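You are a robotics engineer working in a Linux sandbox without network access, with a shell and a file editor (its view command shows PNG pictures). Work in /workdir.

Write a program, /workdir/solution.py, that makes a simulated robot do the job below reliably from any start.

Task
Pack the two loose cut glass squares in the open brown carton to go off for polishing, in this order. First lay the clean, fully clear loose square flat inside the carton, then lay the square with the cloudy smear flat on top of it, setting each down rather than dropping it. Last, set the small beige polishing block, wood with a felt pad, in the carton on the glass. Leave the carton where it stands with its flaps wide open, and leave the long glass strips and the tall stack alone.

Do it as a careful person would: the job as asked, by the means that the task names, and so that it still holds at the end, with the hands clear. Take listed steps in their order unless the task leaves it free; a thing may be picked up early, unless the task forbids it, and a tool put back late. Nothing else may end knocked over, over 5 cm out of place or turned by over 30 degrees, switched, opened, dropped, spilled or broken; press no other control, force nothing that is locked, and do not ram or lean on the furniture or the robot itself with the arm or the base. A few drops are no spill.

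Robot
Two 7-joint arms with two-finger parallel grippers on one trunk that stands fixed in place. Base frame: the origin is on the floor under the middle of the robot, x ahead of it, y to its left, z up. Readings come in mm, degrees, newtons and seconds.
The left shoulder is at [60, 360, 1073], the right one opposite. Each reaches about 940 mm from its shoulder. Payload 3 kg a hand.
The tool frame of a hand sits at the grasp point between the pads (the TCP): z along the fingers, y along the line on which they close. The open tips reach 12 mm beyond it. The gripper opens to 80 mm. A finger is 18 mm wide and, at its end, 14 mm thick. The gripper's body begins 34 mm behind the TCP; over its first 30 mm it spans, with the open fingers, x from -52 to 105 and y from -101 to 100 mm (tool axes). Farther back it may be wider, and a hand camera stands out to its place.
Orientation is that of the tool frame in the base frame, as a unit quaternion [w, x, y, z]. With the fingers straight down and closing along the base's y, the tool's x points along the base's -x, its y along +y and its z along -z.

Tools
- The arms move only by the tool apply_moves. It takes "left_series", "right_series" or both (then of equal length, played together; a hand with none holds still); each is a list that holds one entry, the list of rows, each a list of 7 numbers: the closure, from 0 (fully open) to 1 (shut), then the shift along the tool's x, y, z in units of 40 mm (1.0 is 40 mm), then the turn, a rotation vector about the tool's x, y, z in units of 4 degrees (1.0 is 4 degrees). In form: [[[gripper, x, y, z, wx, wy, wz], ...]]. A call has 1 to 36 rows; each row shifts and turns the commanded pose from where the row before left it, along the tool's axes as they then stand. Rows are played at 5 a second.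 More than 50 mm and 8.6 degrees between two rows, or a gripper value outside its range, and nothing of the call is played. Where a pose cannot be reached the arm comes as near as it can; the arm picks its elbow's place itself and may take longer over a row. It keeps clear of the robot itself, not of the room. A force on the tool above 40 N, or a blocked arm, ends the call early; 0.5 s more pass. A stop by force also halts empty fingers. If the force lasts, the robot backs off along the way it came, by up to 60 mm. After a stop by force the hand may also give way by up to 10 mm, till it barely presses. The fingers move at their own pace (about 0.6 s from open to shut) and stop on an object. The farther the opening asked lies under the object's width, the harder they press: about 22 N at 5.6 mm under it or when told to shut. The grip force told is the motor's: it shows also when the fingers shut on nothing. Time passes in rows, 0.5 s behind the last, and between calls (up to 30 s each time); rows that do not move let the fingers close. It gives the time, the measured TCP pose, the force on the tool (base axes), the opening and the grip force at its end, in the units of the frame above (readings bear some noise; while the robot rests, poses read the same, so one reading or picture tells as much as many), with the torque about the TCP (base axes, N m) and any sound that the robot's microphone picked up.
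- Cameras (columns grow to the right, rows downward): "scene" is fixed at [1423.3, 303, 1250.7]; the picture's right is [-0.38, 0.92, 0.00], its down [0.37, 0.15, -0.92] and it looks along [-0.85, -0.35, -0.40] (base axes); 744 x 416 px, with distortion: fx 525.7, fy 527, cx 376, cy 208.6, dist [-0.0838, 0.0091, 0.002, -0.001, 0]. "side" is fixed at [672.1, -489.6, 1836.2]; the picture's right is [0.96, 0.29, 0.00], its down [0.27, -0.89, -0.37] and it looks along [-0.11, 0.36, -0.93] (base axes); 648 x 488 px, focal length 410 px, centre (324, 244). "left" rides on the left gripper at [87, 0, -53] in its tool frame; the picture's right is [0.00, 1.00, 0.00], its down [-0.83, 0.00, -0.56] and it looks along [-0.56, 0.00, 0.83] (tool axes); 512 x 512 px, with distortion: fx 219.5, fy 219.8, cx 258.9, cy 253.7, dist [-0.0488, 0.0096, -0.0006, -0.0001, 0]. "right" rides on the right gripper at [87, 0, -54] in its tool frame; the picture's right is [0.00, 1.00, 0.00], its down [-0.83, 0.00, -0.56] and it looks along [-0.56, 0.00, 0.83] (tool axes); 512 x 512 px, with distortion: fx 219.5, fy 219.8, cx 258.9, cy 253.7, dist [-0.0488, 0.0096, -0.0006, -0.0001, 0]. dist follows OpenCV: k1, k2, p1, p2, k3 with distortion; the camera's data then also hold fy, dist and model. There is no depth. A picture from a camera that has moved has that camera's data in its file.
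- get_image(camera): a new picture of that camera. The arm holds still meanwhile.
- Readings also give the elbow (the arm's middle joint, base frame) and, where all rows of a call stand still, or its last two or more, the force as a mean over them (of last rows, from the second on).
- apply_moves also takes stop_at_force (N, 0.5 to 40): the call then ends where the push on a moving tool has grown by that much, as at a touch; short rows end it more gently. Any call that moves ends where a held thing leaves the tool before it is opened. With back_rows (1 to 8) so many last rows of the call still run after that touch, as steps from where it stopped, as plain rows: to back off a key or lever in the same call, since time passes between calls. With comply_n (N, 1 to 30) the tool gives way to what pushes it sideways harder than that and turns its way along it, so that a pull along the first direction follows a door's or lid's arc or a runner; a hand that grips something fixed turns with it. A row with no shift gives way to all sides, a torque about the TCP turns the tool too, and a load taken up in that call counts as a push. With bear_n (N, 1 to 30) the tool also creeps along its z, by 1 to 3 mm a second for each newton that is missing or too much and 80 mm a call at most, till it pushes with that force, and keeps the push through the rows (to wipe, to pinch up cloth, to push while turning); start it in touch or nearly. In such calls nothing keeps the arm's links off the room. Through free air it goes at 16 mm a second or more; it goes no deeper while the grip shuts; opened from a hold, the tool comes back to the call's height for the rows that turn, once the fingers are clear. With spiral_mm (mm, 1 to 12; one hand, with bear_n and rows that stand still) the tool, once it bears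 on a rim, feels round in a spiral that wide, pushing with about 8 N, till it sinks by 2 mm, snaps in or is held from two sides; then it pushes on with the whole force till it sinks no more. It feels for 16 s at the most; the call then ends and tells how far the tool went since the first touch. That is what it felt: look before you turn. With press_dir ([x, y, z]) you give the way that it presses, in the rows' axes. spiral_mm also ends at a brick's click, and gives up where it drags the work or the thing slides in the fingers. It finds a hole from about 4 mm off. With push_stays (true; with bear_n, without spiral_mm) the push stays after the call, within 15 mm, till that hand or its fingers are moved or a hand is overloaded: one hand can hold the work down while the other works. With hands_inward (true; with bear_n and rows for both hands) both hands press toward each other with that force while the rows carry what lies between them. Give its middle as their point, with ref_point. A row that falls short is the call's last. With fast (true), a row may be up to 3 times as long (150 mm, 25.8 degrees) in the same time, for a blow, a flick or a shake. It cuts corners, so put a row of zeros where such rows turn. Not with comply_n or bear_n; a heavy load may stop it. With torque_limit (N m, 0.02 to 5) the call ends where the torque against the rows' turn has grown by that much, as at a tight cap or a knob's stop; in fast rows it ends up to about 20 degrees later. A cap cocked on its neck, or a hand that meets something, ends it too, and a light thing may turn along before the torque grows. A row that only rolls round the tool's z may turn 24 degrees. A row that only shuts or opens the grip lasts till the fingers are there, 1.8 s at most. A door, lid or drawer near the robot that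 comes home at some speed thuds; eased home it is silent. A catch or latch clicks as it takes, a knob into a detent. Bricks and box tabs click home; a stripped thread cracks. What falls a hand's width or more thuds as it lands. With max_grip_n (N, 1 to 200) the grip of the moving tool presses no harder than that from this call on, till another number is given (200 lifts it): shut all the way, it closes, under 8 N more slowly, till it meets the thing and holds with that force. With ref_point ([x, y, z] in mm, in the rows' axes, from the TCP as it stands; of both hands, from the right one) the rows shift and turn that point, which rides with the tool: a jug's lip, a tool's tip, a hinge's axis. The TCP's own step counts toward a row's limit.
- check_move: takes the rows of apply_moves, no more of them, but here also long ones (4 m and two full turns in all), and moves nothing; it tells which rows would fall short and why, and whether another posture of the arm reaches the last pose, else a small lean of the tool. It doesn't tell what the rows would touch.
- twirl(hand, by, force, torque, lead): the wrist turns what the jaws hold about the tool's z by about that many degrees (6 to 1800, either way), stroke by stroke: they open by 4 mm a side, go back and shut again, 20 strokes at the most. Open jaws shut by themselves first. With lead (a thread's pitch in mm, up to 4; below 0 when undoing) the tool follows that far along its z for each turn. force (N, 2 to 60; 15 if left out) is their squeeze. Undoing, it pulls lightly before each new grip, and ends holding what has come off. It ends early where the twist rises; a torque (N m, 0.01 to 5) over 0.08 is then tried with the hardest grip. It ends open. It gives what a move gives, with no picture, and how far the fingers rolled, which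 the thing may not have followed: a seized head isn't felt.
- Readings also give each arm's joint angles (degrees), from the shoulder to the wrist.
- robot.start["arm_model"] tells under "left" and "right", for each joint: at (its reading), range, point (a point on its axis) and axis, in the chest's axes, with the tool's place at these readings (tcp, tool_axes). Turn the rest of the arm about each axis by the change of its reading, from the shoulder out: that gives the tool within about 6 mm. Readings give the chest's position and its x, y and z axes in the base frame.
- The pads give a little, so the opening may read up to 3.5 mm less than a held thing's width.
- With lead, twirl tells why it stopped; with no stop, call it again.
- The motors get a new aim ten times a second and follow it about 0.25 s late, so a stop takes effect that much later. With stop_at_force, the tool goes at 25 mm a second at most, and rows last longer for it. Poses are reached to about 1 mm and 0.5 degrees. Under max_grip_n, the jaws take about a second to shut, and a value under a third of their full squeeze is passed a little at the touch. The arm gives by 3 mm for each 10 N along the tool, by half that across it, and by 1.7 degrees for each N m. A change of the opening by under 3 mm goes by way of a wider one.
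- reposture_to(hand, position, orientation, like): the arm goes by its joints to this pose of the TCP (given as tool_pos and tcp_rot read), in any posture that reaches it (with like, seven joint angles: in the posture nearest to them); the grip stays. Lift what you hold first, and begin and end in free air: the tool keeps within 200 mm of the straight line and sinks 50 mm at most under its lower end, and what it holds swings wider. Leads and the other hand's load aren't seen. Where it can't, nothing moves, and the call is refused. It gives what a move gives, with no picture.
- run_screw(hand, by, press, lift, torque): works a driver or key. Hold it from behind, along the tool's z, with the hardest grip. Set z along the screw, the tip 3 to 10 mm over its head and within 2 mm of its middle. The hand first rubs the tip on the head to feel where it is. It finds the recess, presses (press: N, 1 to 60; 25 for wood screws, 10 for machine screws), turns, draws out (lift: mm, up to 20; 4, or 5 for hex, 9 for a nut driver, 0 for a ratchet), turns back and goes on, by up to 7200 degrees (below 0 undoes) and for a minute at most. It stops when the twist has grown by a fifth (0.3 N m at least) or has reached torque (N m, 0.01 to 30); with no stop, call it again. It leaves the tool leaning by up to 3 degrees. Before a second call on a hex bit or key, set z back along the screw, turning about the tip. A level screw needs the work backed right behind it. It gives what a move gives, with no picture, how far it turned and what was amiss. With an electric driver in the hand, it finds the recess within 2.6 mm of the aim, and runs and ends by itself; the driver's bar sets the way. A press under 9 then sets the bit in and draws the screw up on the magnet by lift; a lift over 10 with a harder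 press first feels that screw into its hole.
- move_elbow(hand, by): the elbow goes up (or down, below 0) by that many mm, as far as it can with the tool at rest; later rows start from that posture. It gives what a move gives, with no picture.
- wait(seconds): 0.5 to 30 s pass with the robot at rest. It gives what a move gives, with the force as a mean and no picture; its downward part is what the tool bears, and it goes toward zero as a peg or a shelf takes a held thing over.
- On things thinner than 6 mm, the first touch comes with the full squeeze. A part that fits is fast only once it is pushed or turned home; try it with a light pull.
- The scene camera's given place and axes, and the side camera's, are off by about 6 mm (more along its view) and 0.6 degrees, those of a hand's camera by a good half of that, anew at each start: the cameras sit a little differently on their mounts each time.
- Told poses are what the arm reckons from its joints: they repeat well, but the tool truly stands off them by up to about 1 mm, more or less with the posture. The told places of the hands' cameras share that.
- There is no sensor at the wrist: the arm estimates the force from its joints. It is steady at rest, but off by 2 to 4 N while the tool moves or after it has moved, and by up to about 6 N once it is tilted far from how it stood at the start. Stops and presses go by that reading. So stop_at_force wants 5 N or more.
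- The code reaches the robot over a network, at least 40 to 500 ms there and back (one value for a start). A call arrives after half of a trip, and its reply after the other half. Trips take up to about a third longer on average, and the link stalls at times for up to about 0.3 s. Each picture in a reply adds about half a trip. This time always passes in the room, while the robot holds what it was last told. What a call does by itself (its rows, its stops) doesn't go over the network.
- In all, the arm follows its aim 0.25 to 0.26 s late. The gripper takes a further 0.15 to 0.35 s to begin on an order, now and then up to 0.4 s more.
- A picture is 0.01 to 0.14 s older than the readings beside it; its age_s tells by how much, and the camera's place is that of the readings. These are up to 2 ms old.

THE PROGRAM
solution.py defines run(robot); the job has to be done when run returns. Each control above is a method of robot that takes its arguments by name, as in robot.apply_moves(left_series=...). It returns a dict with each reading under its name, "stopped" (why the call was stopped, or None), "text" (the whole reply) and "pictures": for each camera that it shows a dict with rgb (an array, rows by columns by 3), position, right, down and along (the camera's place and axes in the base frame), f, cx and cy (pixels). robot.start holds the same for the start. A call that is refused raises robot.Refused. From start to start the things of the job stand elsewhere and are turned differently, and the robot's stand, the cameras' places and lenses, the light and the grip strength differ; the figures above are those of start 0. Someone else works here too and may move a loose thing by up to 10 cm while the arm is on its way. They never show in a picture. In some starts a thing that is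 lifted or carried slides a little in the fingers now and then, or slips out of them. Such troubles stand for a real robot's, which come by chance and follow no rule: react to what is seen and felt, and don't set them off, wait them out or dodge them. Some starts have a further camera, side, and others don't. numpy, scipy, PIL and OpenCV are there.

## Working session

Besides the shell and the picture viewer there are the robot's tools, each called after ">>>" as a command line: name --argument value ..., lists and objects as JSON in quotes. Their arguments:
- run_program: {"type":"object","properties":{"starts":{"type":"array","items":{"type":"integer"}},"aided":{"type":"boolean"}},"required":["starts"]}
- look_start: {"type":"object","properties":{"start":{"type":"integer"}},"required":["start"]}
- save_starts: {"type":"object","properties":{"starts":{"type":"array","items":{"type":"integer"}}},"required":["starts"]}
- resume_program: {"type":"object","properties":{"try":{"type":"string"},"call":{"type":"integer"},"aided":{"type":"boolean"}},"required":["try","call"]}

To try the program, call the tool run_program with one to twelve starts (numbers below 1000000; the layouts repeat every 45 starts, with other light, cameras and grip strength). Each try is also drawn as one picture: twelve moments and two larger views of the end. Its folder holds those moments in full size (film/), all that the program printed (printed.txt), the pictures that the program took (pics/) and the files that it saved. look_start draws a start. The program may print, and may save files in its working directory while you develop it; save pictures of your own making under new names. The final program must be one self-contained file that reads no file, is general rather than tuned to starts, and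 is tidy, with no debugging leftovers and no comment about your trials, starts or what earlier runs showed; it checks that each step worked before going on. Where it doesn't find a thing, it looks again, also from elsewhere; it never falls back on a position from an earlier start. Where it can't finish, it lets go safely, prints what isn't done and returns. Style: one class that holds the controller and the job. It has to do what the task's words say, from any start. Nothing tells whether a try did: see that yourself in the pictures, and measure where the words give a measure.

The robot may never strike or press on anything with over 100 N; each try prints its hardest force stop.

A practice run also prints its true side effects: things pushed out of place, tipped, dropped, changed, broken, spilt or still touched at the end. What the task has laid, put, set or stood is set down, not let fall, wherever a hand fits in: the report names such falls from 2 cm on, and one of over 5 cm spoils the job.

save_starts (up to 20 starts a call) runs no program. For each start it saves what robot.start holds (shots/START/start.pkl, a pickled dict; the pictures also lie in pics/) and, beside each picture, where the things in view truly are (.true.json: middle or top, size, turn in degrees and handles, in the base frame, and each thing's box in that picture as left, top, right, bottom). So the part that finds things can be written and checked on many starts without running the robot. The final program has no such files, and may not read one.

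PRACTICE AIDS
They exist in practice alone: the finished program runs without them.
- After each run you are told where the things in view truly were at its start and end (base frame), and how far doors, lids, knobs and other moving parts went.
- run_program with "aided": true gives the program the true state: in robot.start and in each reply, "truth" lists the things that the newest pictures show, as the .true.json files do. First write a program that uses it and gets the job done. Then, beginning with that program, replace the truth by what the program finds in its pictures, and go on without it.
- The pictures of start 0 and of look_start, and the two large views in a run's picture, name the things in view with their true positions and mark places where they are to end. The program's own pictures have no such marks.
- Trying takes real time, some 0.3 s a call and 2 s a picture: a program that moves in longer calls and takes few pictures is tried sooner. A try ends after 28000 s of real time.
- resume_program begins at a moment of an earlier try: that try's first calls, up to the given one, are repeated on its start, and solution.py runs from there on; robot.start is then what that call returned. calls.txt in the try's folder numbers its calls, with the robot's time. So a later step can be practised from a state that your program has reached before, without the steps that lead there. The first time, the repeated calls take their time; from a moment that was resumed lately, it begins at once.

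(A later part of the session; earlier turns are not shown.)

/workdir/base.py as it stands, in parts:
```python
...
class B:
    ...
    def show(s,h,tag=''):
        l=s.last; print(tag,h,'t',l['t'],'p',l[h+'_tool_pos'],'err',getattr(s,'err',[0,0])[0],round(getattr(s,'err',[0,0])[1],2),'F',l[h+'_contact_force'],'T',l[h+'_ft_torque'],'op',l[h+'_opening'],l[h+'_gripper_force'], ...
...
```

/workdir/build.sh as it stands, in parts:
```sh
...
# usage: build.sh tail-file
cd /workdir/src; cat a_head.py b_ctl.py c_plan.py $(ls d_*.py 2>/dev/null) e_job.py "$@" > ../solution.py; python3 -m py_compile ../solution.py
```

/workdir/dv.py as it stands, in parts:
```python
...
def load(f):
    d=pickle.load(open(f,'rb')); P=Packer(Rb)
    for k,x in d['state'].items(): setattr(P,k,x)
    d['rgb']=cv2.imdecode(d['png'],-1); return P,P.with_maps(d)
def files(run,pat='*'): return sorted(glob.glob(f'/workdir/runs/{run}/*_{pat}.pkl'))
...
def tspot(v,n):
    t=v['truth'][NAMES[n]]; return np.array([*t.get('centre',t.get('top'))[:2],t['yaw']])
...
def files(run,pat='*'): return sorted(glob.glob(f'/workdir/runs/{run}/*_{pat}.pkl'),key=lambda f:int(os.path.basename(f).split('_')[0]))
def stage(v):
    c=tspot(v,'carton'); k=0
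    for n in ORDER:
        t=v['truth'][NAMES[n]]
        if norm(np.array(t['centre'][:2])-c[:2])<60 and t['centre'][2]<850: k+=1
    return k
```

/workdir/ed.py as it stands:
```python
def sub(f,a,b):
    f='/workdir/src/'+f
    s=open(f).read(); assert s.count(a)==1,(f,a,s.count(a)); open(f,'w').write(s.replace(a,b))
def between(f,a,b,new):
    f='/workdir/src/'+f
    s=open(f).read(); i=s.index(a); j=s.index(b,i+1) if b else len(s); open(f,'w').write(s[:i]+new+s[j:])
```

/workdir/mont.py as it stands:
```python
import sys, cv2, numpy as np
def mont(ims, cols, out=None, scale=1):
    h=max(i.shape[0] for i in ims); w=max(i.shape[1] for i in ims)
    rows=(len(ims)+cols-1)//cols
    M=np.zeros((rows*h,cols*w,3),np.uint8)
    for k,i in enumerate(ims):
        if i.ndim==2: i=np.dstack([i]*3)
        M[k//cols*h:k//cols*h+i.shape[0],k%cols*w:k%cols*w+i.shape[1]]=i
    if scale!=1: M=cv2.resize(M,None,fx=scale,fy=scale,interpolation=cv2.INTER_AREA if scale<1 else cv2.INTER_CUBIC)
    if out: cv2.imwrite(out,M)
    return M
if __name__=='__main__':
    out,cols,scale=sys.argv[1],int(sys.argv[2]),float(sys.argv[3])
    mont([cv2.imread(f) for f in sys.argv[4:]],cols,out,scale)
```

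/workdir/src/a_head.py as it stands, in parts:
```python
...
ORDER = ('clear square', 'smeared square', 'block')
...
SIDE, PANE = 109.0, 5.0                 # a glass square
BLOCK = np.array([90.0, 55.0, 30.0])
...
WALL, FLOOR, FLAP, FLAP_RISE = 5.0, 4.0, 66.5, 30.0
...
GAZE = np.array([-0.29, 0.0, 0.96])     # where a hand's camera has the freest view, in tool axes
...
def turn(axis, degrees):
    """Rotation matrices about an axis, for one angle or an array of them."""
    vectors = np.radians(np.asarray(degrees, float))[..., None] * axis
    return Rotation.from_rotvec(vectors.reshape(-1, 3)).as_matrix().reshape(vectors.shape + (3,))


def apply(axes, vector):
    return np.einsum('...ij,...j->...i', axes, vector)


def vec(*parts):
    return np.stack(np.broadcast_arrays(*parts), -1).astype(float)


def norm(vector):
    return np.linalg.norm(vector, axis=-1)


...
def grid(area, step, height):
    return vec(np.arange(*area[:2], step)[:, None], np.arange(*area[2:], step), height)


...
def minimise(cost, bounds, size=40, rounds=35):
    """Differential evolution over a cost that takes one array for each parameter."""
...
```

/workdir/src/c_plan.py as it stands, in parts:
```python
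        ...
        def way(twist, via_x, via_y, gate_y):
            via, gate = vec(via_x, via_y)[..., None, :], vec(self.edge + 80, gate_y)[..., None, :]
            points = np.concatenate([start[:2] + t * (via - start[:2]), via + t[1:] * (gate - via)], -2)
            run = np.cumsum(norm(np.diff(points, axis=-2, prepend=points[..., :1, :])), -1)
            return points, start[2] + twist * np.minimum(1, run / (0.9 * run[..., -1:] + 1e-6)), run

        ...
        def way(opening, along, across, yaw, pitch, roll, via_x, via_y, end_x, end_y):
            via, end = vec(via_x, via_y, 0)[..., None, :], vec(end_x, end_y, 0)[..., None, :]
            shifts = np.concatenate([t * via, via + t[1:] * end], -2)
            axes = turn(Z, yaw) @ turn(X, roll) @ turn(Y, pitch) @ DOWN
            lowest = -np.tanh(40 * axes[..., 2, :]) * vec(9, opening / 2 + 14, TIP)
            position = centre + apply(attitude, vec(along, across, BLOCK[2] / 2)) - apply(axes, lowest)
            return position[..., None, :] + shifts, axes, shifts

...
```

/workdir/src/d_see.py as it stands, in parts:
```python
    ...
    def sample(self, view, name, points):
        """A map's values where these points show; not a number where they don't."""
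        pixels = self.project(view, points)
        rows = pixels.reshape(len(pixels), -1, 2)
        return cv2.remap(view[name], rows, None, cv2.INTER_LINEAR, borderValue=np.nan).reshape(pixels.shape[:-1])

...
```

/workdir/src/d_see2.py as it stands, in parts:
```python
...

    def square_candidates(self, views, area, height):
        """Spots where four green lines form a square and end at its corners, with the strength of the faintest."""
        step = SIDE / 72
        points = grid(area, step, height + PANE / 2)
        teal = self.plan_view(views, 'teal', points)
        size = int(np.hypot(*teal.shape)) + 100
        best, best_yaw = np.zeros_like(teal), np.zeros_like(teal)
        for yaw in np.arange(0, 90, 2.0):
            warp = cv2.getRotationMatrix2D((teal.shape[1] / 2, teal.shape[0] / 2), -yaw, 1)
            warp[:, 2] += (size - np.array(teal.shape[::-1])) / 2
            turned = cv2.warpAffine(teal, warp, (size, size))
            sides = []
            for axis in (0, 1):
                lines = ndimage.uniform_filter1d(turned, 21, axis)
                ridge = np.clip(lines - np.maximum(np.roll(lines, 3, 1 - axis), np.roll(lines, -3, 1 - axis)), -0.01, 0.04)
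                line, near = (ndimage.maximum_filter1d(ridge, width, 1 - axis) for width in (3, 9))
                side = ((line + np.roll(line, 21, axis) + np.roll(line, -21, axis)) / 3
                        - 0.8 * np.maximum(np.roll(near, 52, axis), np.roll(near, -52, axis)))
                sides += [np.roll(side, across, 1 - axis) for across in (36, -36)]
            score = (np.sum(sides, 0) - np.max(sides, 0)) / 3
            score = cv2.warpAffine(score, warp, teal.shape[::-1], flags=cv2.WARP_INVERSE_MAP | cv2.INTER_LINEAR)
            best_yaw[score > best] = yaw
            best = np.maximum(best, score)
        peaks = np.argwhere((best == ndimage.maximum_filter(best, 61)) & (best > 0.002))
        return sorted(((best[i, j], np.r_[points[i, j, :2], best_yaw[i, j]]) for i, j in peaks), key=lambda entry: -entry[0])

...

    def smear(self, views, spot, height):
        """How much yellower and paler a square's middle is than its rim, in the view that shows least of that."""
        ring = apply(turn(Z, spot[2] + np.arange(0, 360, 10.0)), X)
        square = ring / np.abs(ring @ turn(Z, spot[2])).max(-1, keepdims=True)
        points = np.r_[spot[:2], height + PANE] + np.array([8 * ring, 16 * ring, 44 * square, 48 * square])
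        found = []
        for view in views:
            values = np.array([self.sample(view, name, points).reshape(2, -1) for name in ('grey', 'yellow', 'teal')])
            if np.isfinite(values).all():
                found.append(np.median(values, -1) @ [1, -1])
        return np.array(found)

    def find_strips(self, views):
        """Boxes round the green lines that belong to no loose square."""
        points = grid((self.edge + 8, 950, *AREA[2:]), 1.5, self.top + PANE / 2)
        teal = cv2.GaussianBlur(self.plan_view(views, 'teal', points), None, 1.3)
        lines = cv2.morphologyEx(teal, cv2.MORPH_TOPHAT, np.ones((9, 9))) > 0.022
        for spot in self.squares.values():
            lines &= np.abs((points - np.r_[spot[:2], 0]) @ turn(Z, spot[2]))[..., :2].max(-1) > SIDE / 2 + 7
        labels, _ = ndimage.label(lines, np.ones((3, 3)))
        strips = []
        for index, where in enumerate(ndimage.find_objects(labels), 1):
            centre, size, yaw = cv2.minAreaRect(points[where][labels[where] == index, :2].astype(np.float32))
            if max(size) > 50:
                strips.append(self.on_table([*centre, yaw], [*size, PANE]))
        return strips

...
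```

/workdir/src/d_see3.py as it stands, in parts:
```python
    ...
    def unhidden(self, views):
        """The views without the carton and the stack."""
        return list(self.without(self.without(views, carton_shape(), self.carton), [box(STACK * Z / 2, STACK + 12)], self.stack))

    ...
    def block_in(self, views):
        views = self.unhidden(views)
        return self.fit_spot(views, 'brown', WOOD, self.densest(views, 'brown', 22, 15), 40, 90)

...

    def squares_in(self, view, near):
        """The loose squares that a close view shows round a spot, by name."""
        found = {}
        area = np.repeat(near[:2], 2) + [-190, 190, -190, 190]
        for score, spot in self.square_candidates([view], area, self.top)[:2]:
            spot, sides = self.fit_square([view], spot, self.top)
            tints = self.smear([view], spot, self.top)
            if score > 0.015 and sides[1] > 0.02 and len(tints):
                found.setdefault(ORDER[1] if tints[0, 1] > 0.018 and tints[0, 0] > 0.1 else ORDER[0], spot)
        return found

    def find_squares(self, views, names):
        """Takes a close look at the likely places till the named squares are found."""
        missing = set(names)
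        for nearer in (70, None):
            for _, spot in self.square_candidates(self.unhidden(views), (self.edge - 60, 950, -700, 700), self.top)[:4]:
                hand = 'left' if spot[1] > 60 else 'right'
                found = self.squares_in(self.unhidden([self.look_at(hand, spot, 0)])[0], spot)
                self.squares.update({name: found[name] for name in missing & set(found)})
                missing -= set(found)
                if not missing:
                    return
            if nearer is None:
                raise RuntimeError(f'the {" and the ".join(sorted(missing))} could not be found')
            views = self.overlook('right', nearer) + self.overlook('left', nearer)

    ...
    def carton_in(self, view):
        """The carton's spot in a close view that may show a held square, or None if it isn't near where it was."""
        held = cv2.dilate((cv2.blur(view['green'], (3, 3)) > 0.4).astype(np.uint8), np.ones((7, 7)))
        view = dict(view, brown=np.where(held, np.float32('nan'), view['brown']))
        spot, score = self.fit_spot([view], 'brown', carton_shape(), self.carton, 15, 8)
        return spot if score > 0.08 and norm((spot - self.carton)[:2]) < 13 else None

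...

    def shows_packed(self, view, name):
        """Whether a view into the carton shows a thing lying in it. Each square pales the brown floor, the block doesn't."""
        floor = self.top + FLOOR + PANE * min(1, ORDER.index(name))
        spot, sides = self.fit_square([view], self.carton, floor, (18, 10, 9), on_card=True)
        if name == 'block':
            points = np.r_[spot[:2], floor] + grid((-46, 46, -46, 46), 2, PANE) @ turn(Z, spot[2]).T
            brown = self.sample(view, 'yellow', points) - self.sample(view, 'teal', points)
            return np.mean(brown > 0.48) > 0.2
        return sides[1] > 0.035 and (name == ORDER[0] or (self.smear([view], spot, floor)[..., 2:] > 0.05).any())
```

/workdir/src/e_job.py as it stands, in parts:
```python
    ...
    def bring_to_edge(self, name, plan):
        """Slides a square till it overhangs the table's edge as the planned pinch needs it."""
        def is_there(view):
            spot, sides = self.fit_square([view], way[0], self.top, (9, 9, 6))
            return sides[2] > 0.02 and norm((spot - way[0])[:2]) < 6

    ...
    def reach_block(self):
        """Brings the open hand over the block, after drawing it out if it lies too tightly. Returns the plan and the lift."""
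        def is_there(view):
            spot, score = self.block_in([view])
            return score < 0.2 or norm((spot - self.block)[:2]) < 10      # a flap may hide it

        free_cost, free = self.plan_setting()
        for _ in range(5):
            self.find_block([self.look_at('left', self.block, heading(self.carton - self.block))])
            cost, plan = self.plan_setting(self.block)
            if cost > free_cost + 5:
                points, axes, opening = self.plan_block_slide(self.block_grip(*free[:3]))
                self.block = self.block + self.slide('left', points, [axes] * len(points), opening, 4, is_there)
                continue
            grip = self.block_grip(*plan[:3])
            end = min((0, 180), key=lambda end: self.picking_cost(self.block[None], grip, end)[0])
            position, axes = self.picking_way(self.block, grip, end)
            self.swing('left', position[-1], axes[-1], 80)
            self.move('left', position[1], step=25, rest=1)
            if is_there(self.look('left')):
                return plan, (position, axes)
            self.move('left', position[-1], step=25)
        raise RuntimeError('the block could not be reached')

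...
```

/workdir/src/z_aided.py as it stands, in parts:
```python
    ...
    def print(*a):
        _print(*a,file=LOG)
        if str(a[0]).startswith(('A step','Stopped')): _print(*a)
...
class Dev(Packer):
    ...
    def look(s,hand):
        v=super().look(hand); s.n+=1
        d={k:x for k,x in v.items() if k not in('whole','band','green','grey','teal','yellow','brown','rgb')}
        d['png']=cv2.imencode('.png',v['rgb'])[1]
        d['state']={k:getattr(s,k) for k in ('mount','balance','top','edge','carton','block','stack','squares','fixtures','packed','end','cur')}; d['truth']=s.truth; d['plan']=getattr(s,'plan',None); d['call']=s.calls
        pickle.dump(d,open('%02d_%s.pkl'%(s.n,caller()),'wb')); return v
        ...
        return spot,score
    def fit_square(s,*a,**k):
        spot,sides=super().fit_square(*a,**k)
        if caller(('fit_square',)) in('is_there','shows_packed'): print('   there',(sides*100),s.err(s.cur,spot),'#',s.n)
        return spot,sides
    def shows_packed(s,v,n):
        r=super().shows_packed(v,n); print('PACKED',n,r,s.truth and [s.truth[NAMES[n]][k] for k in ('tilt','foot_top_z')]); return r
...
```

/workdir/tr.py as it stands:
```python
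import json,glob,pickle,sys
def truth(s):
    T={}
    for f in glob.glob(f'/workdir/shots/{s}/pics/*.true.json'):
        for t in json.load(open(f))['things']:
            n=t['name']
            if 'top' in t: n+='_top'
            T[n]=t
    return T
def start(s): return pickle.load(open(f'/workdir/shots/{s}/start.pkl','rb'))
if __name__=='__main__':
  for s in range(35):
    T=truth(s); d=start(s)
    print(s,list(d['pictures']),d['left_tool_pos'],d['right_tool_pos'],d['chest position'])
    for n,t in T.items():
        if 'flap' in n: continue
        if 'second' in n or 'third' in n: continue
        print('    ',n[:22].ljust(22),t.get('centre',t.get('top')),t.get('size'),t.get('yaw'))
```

```bash
cd /workdir && cat > q4.py <<'E'
from dv import *
T,F=pickle.load(open('/tmp/tf.pkl','rb'))
def overrun(P,view,spot):
    outward=apply(turn(Z,spot[2]+np.arange(0,360,90)),X)[:,None,None,None]
    along=np.array([1,-1])[:,None,None,None]*np.linspace(SIDE/2+10,SIDE/2+70,20)[:,None,None]
    pts=np.r_[spot[:2],P.top+PANE/2]+np.cross(Z,outward)*along+outward*(SIDE/2+np.arange(-9,9.1,1))[:,None]
    teal=P.sample(view,'teal',pts.reshape(8,20,-1,3))
    ridge=teal[...,3:-3]-np.maximum(teal[...,6:],teal[...,:-6])
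    return np.sort(np.median(np.nan_to_num(ridge),1).max(-1))[::-1]
for nm,L in(('T',T),('F',F)):
    out=[]
    for r in L:
        if r[0]<0.012 or not r[5]: continue
        f=glob.glob(f'runs/{r[1]}/{r[2]}*')[0]; P,v=load(f); v=P.unhidden([v])[0]
        spot,_=P.fit_square([v],r[3],P.top)
        out.append((overrun(P,v,spot)[:3].round(3).tolist(),r[0],r[1],r[2],r[3],r[4]))
    out.sort(key=lambda e:e[0][0],reverse=nm=='T')
    print(nm,len(out))
    for o in out[:16]: print(*o)
E
time python3 q4.py
```

```text
T 132
[0.020999999716877937, 0.0010000000474974513, 0.0] 0.0254 026_start53 10_ [ 582. -121.   83.] [0.01 0.1  0.11 0.12]
[0.007000000216066837, 0.0020000000949949026, 0.0020000000949949026] 0.0293 021_start59 08_ [ 676. -409.   31.] [0.03 0.08 0.09 0.1 ]
[0.007000000216066837, 0.003000000026077032, 0.0010000000474974513] 0.0356 021_start59 23_ [ 529. -270.   83.] [0.05 0.05 0.06 0.1 ]
[0.007000000216066837, 0.004999999888241291, 0.003000000026077032] 0.0312 026_start52 17_ [ 611. -565.   66.] [0.03 0.08 0.1  0.11]
[0.007000000216066837, 0.0, 0.0] 0.0199 026_start56 12_ [ 630. -362.   10.] [0.03 0.08 0.09 0.09]
[0.006000000052154064, 0.004000000189989805, 0.0020000000949949026] 0.0357 026_start51 19_ [ 555. -359.   89.] [0.07 0.07 0.1  0.11]
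[0.006000000052154064, 0.003000000026077032, 0.0010000000474974513] 0.0234 026_start52 10_ [ 645. -220.   74.] [0.01 0.05 0.09 0.1 ]
[0.006000000052154064, 0.0010000000474974513, 0.0010000000474974513] 0.0259 026_start53 08_ [ 582. -121.   84.] [0.01 0.1  0.1  0.11]
[0.006000000052154064, 0.0010000000474974513, 0.0] 0.0261 026_start56 14_ [ 522. -200.   66.] [0.03 0.05 0.07 0.07]
[0.004999999888241291, 0.0010000000474974513, 0.0] 0.0233 021_start45 31_ [ 518. -273.   80.] [0.01 0.07 0.08 0.08]
[0.004999999888241291, 0.0020000000949949026, 0.0020000000949949026] 0.0322 026_start52 07_ [ 610. -565.   66.] [0.04 0.07 0.1  0.11]
[0.004999999888241291, 0.004000000189989805, 0.0010000000474974513] 0.0371 026_start54 21_ [ 534. -270.   81.] [0.06 0.08 0.1  0.1 ]
[0.004999999888241291, 0.0020000000949949026, 0.0020000000949949026] 0.0232 026_start55 12_ [ 533. -200.   75.] [0.01 0.09 0.1  0.1 ]
[0.004000000189989805, 0.0020000000949949026, 0.0] 0.0224 021_start45 08_ [ 564. -499.   20.] [0.01 0.06 0.08 0.1 ]
[0.004000000189989805, 0.0010000000474974513, 0.0] 0.0253 021_start45 23_ [ 568. -498.   19.] [0.01 0.07 0.07 0.09]
[0.004000000189989805, 0.0010000000474974513, 0.0] 0.0342 021_start48 08_ [ 601. -407.   12.] [0.03 0.05 0.1  0.1 ]
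F 24
[0.0729999989271164, 0.04399999976158142, 0.003000000026077032] 0.0161 026_start53 39_ [ 749. -433.   -1.] [0.   0.01 0.07 0.09]
[0.09000000357627869, 0.08799999952316284, 0.0430000014603138] 0.0132 026_start55 39_ [ 758. -606.    2.] [0.   0.03 0.05 0.06]
[0.10899999737739563, 0.04699999839067459, 0.04600000008940697] 0.0131 026_start53 07_ [ 758. -449.   86.] [0.   0.01 0.02 0.04]
[0.11100000143051147, 0.04100000113248825, 0.004000000189989805] 0.0164 026_start53 49_ [ 750. -433.   -1.] [0.   0.01 0.06 0.09]
[0.1120000034570694, 0.07400000095367432, 0.03700000047683716] 0.0136 026_start53 40_ [ 756. -556.   88.] [0.   0.03 0.03 0.05]
[0.11400000005960464, 0.10899999737739563, 0.0010000000474974513] 0.0133 021_start59 07_ [ 808. -288.    0.] [0.   0.09 0.1  0.1 ]
[0.12099999934434891, 0.10899999737739563, 0.0020000000949949026] 0.0135 021_start59 10_ [ 808. -288.    0.] [0.   0.09 0.1  0.1 ]
[0.12099999934434891, 0.11400000005960464, 0.06199999898672104] 0.0127 026_start53 41_ [ 750. -434.    0.] [0.   0.04 0.06 0.07]
[0.12200000137090683, 0.11599999666213989, 0.05299999937415123] 0.0129 026_start53 28_ [ 758. -558.   88.] [0.   0.02 0.04 0.04]
[0.12399999797344208, 0.07100000232458115, 0.032999999821186066] 0.0123 026_start53 50_ [ 757. -555.   88.] [0.   0.02 0.03 0.06]
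[0.12999999523162842, 0.12700000405311584, 0.06499999761581421] 0.0175 021_start66 26_ [ 807. -448.   -0.] [0.   0.04 0.05 0.09]
[0.14100000262260437, 0.05900000035762787, 0.004000000189989805] 0.0128 026_start55 50_ [ 756. -388.    1.] [0.   0.01 0.05 0.1 ]
[0.14399999380111694, 0.13199999928474426, 0.013000000268220901] 0.0156 026_start53 42_ [ 756. -554.   90.] [0.01 0.08 0.09 0.12]
[0.1459999978542328, 0.12600000202655792, 0.06800000369548798] 0.0162 021_start66 07_ [ 807. -448.    0.] [0.   0.04 0.06 0.08]
[0.1459999978542328, 0.13300000131130219, 0.017999999225139618] 0.0143 026_start53 52_ [ 756. -554.   88.] [0.   0.03 0.07 0.09]
[0.1509999930858612, 0.1080000028014183, 0.06199999898672104] 0.0139 026_start53 27_ [ 758. -339.    2.] [0.   0.03 0.04 0.08]
real	0m6.067s
user	0m6.181s
sys	0m0.084s
```

```bash
cd /workdir && grep -H "fit block" runs/026_*/log.txt runs/021_*/log.txt | sed 's/runs\///; s/\/log.txt//' | grep -v survey | cut -c1-100; cat runs/026_start57/log.txt | tail -42
```

```text
026_start48:   fit block block_in 0.21 [ 0.4 -2.1 -0.5] # 6
026_start48:   fit block block_in 0.41 [ 0.4 -1.   0. ] # 28
026_start48:   fit block block_in 0.00 [ -326.4 -1117.2   -44.1] # 29
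026_start48:   fit block block_in 0.47 [-0.  -0.2 -0.5] # 30
026_start48:   fit block block_in 0.48 [ 0.9 -1.  -0.6] # 31
026_start50:   fit block block_in 0.27 [-0.  -1.  -0.6] # 6
026_start50:   fit block block_in 0.46 [-0.7 -0.2 -0.5] # 28
026_start50:   fit block block_in 0.11 [ 3.7 -4.1 -7.4] # 29
026_start51:   fit block block_in 0.32 [0.6 0.7 0.9] # 6
026_start51:   fit block block_in 0.48 [ 0.8 -0.4  1. ] # 28
026_start51:   fit block block_in 0.51 [0.5 0.6 0.2] # 29
026_start52:   fit block block_in 0.27 [ 0.4  0.8 -0.9] # 6
026_start52:   fit block block_in 0.46 [-0.3  0.1 -0.2] # 26
026_start52:   fit block block_in 0.38 [ 0.2  1.6 -0.5] # 27
026_start52:   fit block block_in 0.51 [ 0.4  0.4 -0.7] # 28
026_start52:   fit block block_in 0.50 [ 2.2 -0.1 -0.3] # 29
026_start53:   fit block block_in 0.20 [0.4 1.2 2.3] # 6
026_start54:   fit block block_in 0.24 [ 0.8 -1.7 -0.5] # 6
026_start54:   fit block block_in 0.49 [ 0.9 -1.4  0.5] # 28
026_start54:   fit block block_in 0.29 [1.  1.1 0.4] # 29
026_start55:   fit block block_in 0.32 [-0.4 -1.1  0.6] # 6
026_start56:   fit block block_in 0.28 [ 1.6 -0.4  0. ] # 6
026_start56:   fit block block_in 0.48 [ 1.8 -0.5  0.2] # 28
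026_start56:   fit block block_in 0.39 [ 2.  -0.1 -0.3] # 29
026_start57:   fit block block_in 0.31 [ 0.5 -0.6  0.1] # 6
026_start57:   fit block block_in 0.44 [ 1.  -0.7 -0.3] # 26
026_start57:   fit block block_in 0.07 [-6.  17.3 -3.8] # 27
026_start57:   fit block block_in 0.38 [ 1.4 -1.  -0.7] # 30
026_start57:   fit block block_in 0.36 [ 0.1 -3.2  0.3] # 31
026_start57:   fit block block_in 0.48 [ 0.2 -0.4  0.3] # 32
026_start57:   fit block block_in 0.44 [ 1.4 -0.5 -0.1] # 33
026_start58:   fit block block_in 0.31 [ 0.5 -0.5 -0.1] # 6
026_start58:   fit block block_in 0.48 [ 0.6 -0.9  0.1] # 30
026_start58:   fit block block_in 0.31 [ 1.1  2.1 -1.1] # 31
021_start45:   fit block find_block 0.33 [ 0.7 -0.7  0.5] # 6
021_start45:   fit block find_block 0.49 [ 0.5 -0.5  0.7] # 36
021_start45:   fit block is_there -0.25 [ 95.8  -9.6 -14.1] # 37
021_start45:   fit block find_block 0.53 [-0.4 -0.6 -0.3] # 38
021_start45:   fit block is_there 0.50 [-0.5 -1.5  0.7] # 39
021_start46:   fit block find_block 0.32 [-0.4 -1.5 -0.1] # 6
021_start46:   fit block find_block 0.38 [ 0.9 -0.5  0.7] # 26
021_start46:   fit block is_there 0.45 [ 0.3 -1.6 -0.1] # 27
021_start48:   fit block find_block 0.20 [ 0.9 -2.4  0.2] # 6
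021_start48:   fit block find_block 0.42 [ 0.5 -0.9  0.1] # 28
021_start48:   fit block is_there 0.00 [  6.  -10.1 -14.6] # 29
021_start48:   fit block find_block 0.38 [ 0.2 -1.6 -0.3] # 30
021_start48:   fit block is_there 0.00 [  5.7 -10.8 -14.9] # 31
021_start48:   fit block find_block 0.37 [ 0.7 -2.3  0. ] # 32
021_start48:   fit block is_there 0.00 [  6.2 -11.5 -14.6] # 33
021_start48:   fit block find_block 0.37 [ 0.3 -1.5 -1. ] # 34
021_start48:   fit block is_there 0.00 [  5.7 -10.7 -15.7] # 35
021_start48:   fit block find_block 0.37 [ 1.5 -1.8 -0.2] # 36
021_start48:   fit block is_there 0.00 [  6.9 -11.  -14.9] # 37
021_start49:   fit block find_block 0.33 [ 0.5 -1.6 -0.7] # 6
021_start49:   fit block find_block 0.47 [ 0.2 -1.1  0.5] # 26
021_start49:   fit block is_there 0.27 [ 0.6  1.5 -1.1] # 27
021_start59:   fit block find_block 0.24 [ 0.9 -1.  -0.8] # 6
021_start59:   fit block find_block 0.46 [ 0.3 -1.5  0.1] # 28
021_start59:   fit block find_block 0.37 [ 1.4 -1.8  0.3] # 29
021_start59:   fit block is_there 0.07 [-2.1  0.4 -1.4] # 30
021_start59:   fit block find_block 0.36 [ 0.4 -0.9  1. ] # 31
021_start59:   fit block is_there 0.08 [ 2.4 -3.1  5.3] # 32
021_start59:   fit block find_block 0.36 [ 1.  -1.8  0.3] # 33
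021_start59:   fit block is_there 0.08 [-0.7 -0.4 -0.9] # 34
021_start59:   fit block find_block 0.36 [ 0.7 -1.6 -1. ] # 35
021_start59:   fit block is_there 0.11 [-3.3  2.2 -6.4] # 36
021_start59:   fit block find_block 0.44 [ 1.2 -1.2  0.3] # 39
021_start59:   fit block is_there 0.44 [-0.4 -0.3 -0.5] # 40
021_start59:   fit block find_block 0.47 [ 0.7 -0.8  0.9] # 43
021_start59:   fit block is_there 0.45 [-0.7  0.3  0.3] # 44
021_start66:   fit block find_block 0.32 [0.4 0.  0.4] # 6
021_start66:   fit block find_block 0.45 [1.7 0.1 0.8] # 35
021_start66:   fit block is_there 0.36 [ 0.6 -1.9  0.4] # 36
stand   t 177 inhand [ 0.1 -0.3 39.1] yaw 26.0 tilt 68 [809.0, 913.0] carton [ 0.3  0.9 -0.4] op 4.9 st 675
lower   t 178 inhand [  0.2 -10.4  40.3] yaw 27.0 tilt 57 [809.0, 903.0] carton [ 0.3  0.9 -0.4] op 44.8 st 676
lower   t 184 inhand [ 1.9 14.1 50.3] yaw 27.0 tilt 24 [809.0, 858.0] carton [ 0.3  0.9 -0.4] op 44.8 st 627
lower   t 186 inhand [ 2.1 -0.4 77.6] yaw 27.0 tilt 0 [809.0, 814.0] carton [ 0.3  0.9 -0.4] op 44.8 st 623
withd   t 188 inhand [  3.  -26.  201.5] yaw 27.0 tilt 0 [809.0, 814.0] carton [ 0.3  0.9 -0.4] op 44.8 st 602
   fit carton carton_in 0.35 [ 0.2 -1.   0.3] # 25
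   there [11.1 13.2 14.8 15. ] [ 0.4 -0.9  0.3] # 25
PACKED smeared square True [0, [809.0, 814.0]]
setting 3.2 None [ 5.9  3.4  4.  -5.1 11.7 90.1 -0.  -0.  -1.2  0.6]
   fit block block_in 0.44 [ 1.  -0.7 -0.3] # 26
setting 3.3 [678.  466.3 -15.3] [-0.2  3.   5.  -7.3 11.7 90.5  0.2 -0.  -2.5 -1.4]
   fit block block_in 0.07 [-6.  17.3 -3.8] # 27
pack_   t 219 inhand [-73.1  54.5   5.9] yaw 167.0 tilt 0 [800.0, 830.0] carton [-0.2  1.  -0.3] op 79.7 st 557
pack_   t 221 inhand [-73.1  54.5   5.9] yaw 167.0 tilt 0 [800.0, 830.0] carton [-0.2  1.  -0.3] op 0.0 st 557
A step failed: the block is not between the fingers.
withd   t 224 inhand [-77.4  54.8 135.5] yaw 167.0 tilt 0 [800.0, 830.0] carton [-0.2  1.  -0.3] op 0.0 st 571
   fit carton carton_in 0.35 [ 0.4 -1.   0.2] # 28
   there [10.9 13.1 14.9 14.9] [ 109.6 -143.2   40. ] # 28
PACKED block False [0, [800.0, 830.0]]
   fit carton carton_in 0.34 [ 0.2 -1.1  0.2] # 29
   there [10.5 12.8 14.8 15. ] [ 109.3 -143.2   40.1] # 29
PACKED block False [0, [800.0, 830.0]]
setting 3.1 None [ 7.8  3.5  3.6 -3.1 11.5 90.1  0.  -0.  -1.5 -0.4]
   fit block block_in 0.38 [ 1.4 -1.  -0.7] # 30
setting 38.1 [763.4 499.  -13.7] [-32.    2.6  -4.9   2.1  -3.2 304.2  10.3   0.3  -6.7  -2.1]
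   touch z 844.6 [0.2, 3.3, -0.6]
   fit block block_in 0.36 [ 0.1 -3.2  0.3] # 31
   drag z 844.2 [3.1, -0.3, 5.6]
   fit block block_in 0.48 [ 0.2 -0.4  0.3] # 32
setting 3.0 [724.2 560.6 -19.7] [  0.    2.2   6.6  -6.2  -4.4 250.1  -0.    0.   -1.7  -0.4]
   fit block block_in 0.44 [ 1.4 -0.5 -0.1] # 33
pack_   t 291 inhand [-1.1  0.3 13.2] yaw 160.0 tilt 0 [800.0, 830.0] carton [-0.2  1.1 -0.2] op 79.9 st 627
pack_   t 293 inhand [-1.   0.4 13.1] yaw 160.0 tilt 0 [800.0, 830.0] carton [-0.2  1.1 -0.2] op 54.4 st 627
pack_   t 298 inhand [-1.3  0.1 16.2] yaw 97.0 tilt 0 [890.0, 921.0] carton [-0.2  1.1 -0.2] op 54.2 st 710
pack_   t 302 inhand [-1.2 -0.2 16.7] yaw 97.0 tilt 1 [815.0, 846.0] carton [-0.2  1.1 -0.2] op 54.2 st 711
pack_ T t 304 inhand [-1.5  0.2 16.8] yaw 97.0 tilt 1 [814.0, 845.0] carton [-0.2  1.1 -0.2] op 54.2 st 711
pack_   t 306 inhand [-1.8  0.1 16.1] yaw 97.0 tilt 0 [814.0, 844.0] carton [-0.2  1.1 -0.2] op 64.3 st 711
pack_   t 308 inhand [-8.4  1.9 92.4] yaw 97.0 tilt 0 [814.0, 844.0] carton [-0.2  1.1 -0.2] op 64.3 st 711
   fit carton carton_in 0.37 [ 0.1 -0.6  0.3] # 34
   there [ 8.7 13.1 14.8 14.8] [16.1 12.7 20.3] # 34
PACKED block True [0, [814.0, 844.0]]
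end t 319.2 calls 126
```

```bash
cd /workdir && cat > q4.py <<'E'
from dv import *
for r in sorted(glob.glob('runs/026_*')+glob.glob('runs/021_*')):
    r=r[5:]
    for f in files(r,'reach_block')+files(r,'slide'):
        P,v=load(f)
        if v['hand']!='left' or v['pose'][0][2]>900: continue
        u=P.unhidden([v])[0]
        pts=np.r_[P.block[:2],P.top]+grid((-40,41,-22,23),4,BLOCK[2])@turn(Z,P.block[2]).T
        b=P.sample(u,'brown',pts)
        print(r,f.split('/')[-1][:8],'moved %.0f'%norm((tspot(v,'block')-P.block)[:2]),'vis %.2f'%np.isfinite(b).mean(),'missing %.2f'%(b<0.4).mean(),'%.2f'%(b<0.25).mean())
E
time python3 q4.py
```

```text
021_start45 37_reach moved 78 vis 1.00 missing 1.00 1.00
021_start45 39_reach moved 1 vis 1.00 missing 0.00 0.00
021_start46 27_reach moved 1 vis 1.00 missing 0.00 0.00
021_start48 29_slide moved 1 vis 0.00 missing 0.00 0.00
021_start48 31_slide moved 2 vis 0.00 missing 0.00 0.00
021_start48 33_slide moved 2 vis 0.00 missing 0.00 0.00
021_start48 35_slide moved 1 vis 0.00 missing 0.00 0.00
021_start48 37_slide moved 2 vis 0.00 missing 0.00 0.00
021_start49 27_reach moved 1 vis 1.00 missing 0.04 0.02
021_start59 40_reach moved 2 vis 1.00 missing 0.00 0.00
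021_start59 44_reach moved 1 vis 1.00 missing 0.00 0.00
021_start59 30_slide moved 2 vis 0.08 missing 0.00 0.00
021_start59 32_slide moved 1 vis 0.08 missing 0.00 0.00
021_start59 34_slide moved 2 vis 0.08 missing 0.00 0.00
021_start59 36_slide moved 3 vis 0.11 missing 0.00 0.00
021_start66 36_reach moved 2 vis 0.81 missing 0.00 0.00
026_start48 31_reach moved 0 vis 1.00 missing 0.00 0.00
026_start48 29_slide moved 1 vis 0.00 missing 0.00 0.00
026_start50 29_reach moved 89 vis 1.00 missing 0.97 0.96
026_start51 29_reach moved 1 vis 1.00 missing 0.00 0.00
026_start52 27_reach moved 53 vis 1.00 missing 0.84 0.83
026_start52 29_reach moved 1 vis 1.00 missing 0.00 0.00
026_start54 29_reach moved 2 vis 1.00 missing 0.00 0.00
026_start56 29_reach moved 2 vis 1.00 missing 0.00 0.00
026_start57 27_reach moved 90 vis 1.00 missing 0.90 0.85
026_start57 33_reach moved 0 vis 1.00 missing 0.00 0.00
026_start57 31_slide moved 2 vis 0.38 missing 0.00 0.00
026_start58 31_reach moved 1 vis 1.00 missing 0.00 0.00
real	0m1.241s
user	0m1.352s
sys	0m0.079s
```

```bash
cd /workdir && cat > e1.py <<'E'
from ed import *
between('d_see3.py','    def shows_packed(',None,'''    def shows_packed(self, view, name):
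        """Whether a view shows a thing on the carton's floor.

        The clear square shows by its green edges, the other by its pale smear, the block as brown that is as bright as the smear.
        """
        points = np.r_[self.carton[:2], self.top] + grid((-68, 69, -60, 61), 1, FLOOR + PANE) @ turn(Z, self.carton[2]).T
        teal, yellow, grey = (self.sample(view, map_name, points) for map_name in ('teal', 'yellow', 'grey'))
        if name == ORDER[0]:
            return np.sum(teal > -0.1) > 100
        if name == ORDER[1]:
            return ndimage.binary_opening(yellow - teal < 0.25, np.ones((15, 15))).sum() > 1200
        middle = np.s_[18:-18, 12:-12]
        return np.sum((yellow - teal > 0.4)[middle] & (grey[middle] > np.nanpercentile(grey[middle], 90) - 0.2)) > 1200
''')
sub('d_see3.py',"if score > 0.015 and sides[1] > 0.02 and len(tints):","if score > 0.013 and sides[1] > 0.02 and len(tints) and not self.runs_on(view, spot):")
import re
for f in ('d_see.py','d_see2.py'):
    s=open('/workdir/src/'+f).read()
    if 'def fit_square' in s: F=f
between(F,'    def fit_square(','    def smear(','''    def fit_square(self, view, guess, spread=(5, 5, 4)):
        """The spot near a guess at which a square's green outline shows best, and how well its sides show, the faintest first."""
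        outward = apply(turn(Z, [0, 90, 180, 270]), X)[:, None]
        outline = outward * SIDE / 2 + np.cross(Z, outward) * np.linspace(-48, 48, 17)[:, None] + Z * PANE / 2

        def sides(x, y, yaw):
            total = 0
            for reach in (1.2, 3.5):
                on, out, within = (self.sample(view, 'teal', vec(x, y, self.top)[:, None, None]
                                               + apply(turn(Z, yaw)[:, None, None], outline + shift * outward))
                                   for shift in (0, reach, -reach))
                total += np.clip(np.nan_to_num(on - (out + within) / 2), -0.05, 0.15).mean(-1)
            return total / 2
        _, spot = minimise(lambda *where: -np.sqrt(np.maximum(sides(*where), 0) + 0.002).sum(-1),
                           np.column_stack([guess - spread, guess + spread]), 24, 20)
        return spot, np.sort(sides(*spot[:, None])[0])

    def runs_on(self, view, spot):
        """Whether green lines run on past two corners of a square, as they do at the end of a scored strip."""
        outward = apply(turn(Z, spot[2] + 90 * np.arange(4)), X)[:, None, None, None]
        along = np.array([1, -1])[:, None, None, None] * (SIDE / 2 + np.linspace(10, 70, 20))[:, None, None]
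        points = np.cross(Z, outward) * along + outward * (SIDE / 2 + np.arange(-9, 10))[:, None]
        teal = self.sample(view, 'teal', np.r_[spot[:2], self.top + PANE / 2] + points)
        ridges = np.nan_to_num(teal[..., 3:-3] - np.maximum(teal[..., 6:], teal[..., :-6]))
        return np.sum(np.median(ridges, -2).max(-1) > 0.02) >= 2

''')
between(F,'    def smear(','    def find_strips(','''    def square_name(self, view, spot):
        """Tells the squares apart by how much paler and yellower the middle is than the rim; None if they don't both show."""
        ring = apply(turn(Z, spot[2] + np.arange(0, 360, 10.0)), X)
        square = ring / np.abs(ring @ turn(Z, spot[2])).max(-1, keepdims=True)
        points = np.r_[spot[:2], self.top + PANE] + np.array([8 * ring, 16 * ring, 44 * square, 48 * square])
        paler, yellower = (np.median(self.sample(view, name, points).reshape(2, -1), -1) @ [1, -1] for name in ('grey', 'yellow'))
        return None if np.isnan(paler) else ORDER[int(yellower > 0.017 and paler > 0.05)]

''')
between('d_see3.py','    def squares_in(','    def find_squares(','''    def squares_in(self, view, near):
        """The loose squares that a close view shows round a spot, by name."""
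        found = {}
        for score, spot in self.square_candidates([view], np.repeat(near[:2], 2) + [-190, 190, -190, 190])[:3]:
            spot, sides = self.fit_square(view, spot)
            name = self.square_name(view, spot)
            if name and score > 0.013 and sides[1] > 0.02 and not self.runs_on(view, spot):
                found.setdefault(name, spot)
        return found

''')
sub('d_see3.py',"(self.edge - 60, 950, -700, 700), self.top)[:4]","(self.edge - 60, 950, -700, 700))[:4]")
sub(F,"def square_candidates(self, views, area, height):","def square_candidates(self, views, area):")
sub(F,"points = grid(area, step, height + PANE / 2)","points = grid(area, step, self.top + PANE / 2)")
sub('e_job.py',"self.fit_square([view], way[0], self.top, (9, 9, 6))","self.fit_square(view, way[0], (9, 9, 6))")
between('e_job.py','        def is_there(view):\n            spot, score = self.block_in','        free_cost, free','')
sub('e_job.py',"opening, 4, is_there)","opening, 4, self.block_is_there)")
sub('e_job.py',"            if is_there(self.look('left')):\n                return plan","            if self.block_is_there(self.look('left')):\n                return plan")
sub('d_see3.py',"    def squares_in(",'''    def block_is_there(self, view):
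        """Whether a close view agrees with where the block was, as far as no flap hides it."""
        face = np.r_[self.block[:2], self.top] + grid((-40, 41, -22, 23), 4, BLOCK[2]) @ turn(Z, self.block[2]).T
        spot, score = self.block_in([view])
        return (np.mean(self.sample(self.unhidden([view])[0], 'brown', face) < 0.3) < 0.15
                and (score < 0.2 or norm((spot - self.block)[:2]) < 10))

    def squares_in(''')
sub('z_aided.py',"in('is_there','shows_packed')","in('is_there',)")
E
python3 e1.py && ./build.sh z_aided.py && python3 - <<'E'
from dv import *
for r in sorted(glob.glob('runs/026_*')):
    r=r[5:]
    o=[]
    for f in files(r,'look_into_carton')[:6]:
        P,v=load(f); P.carton=P.carton_in(v); o.append((stage(v),''.join(str(int(P.shows_packed(v,n))) for n in ORDER)))
    print(r,o)
    for f in files(r,'find_squares')[:6]:
        P,v=load(f)
        hand=v['hand']; pos,ax=v['pose']; eye=pos+ax@P.mount[hand][0]; d=ax@GAZE; near=eye+d*(P.top-eye[2])/d[2]
        print('   ',{n:norm((s-tspot(v,n))[:2]).round(1) for n,s in P.squares_in(P.unhidden([v])[0],near).items()},end='')
    print()
E
```

```text
026_start48 [(0, '001'), (1, '101'), (2, '110'), (3, '111')]
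    {'clear square': np.float64(0.8)}    {'smeared square': np.float64(0.6)}
026_start50 [(0, '001'), (1, '101'), (2, '110'), (2, '110')]
    {'clear square': np.float64(1.1)}    {'smeared square': np.float64(0.7)}
026_start51 [(0, '001'), (1, '101'), (2, '110'), (3, '111')]
    {'smeared square': np.float64(0.8)}    {'clear square': np.float64(0.5)}
026_start52 [(0, '001'), (1, '101'), (2, '110'), (3, '111')]
    {'smeared square': np.float64(0.6)}    {'clear square': np.float64(1.1)}
026_start53 [(0, '001'), (1, '101'), (1, '101'), (1, '101'), (1, '101'), (1, '101')]
    {'smeared square': np.float64(0.7)}    {'clear square': np.float64(0.8)}    {'smeared square': np.float64(0.9)}    {}    {}    {}
026_start54 [(0, '001'), (1, '101'), (2, '110'), (3, '111')]
    {'smeared square': np.float64(1.0)}    {'clear square': np.float64(0.8), 'smeared square': np.float64(1.0)}
026_start55 [(0, '001'), (1, '101'), (1, '101'), (1, '101'), (1, '101'), (1, '101')]
    {'smeared square': np.float64(0.7)}    {'clear square': np.float64(0.7)}    {'smeared square': np.float64(0.3)}    {}    {}    {}
026_start56 [(0, '001'), (1, '101'), (2, '110'), (3, '111')]
    {'clear square': np.float64(1.2)}    {'smeared square': np.float64(1.1)}
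026_start57 [(0, '001'), (1, '101'), (2, '110'), (2, '110'), (2, '110'), (3, '101')]
    {'smeared square': np.float64(0.9)}    {'smeared square': np.float64(1.7), 'clear square': np.float64(1.2)}
026_start58 [(0, '001'), (1, '101'), (2, '110'), (3, '111')]
    {'smeared square': np.float64(0.8)}    {'clear square': np.float64(0.9)}
```

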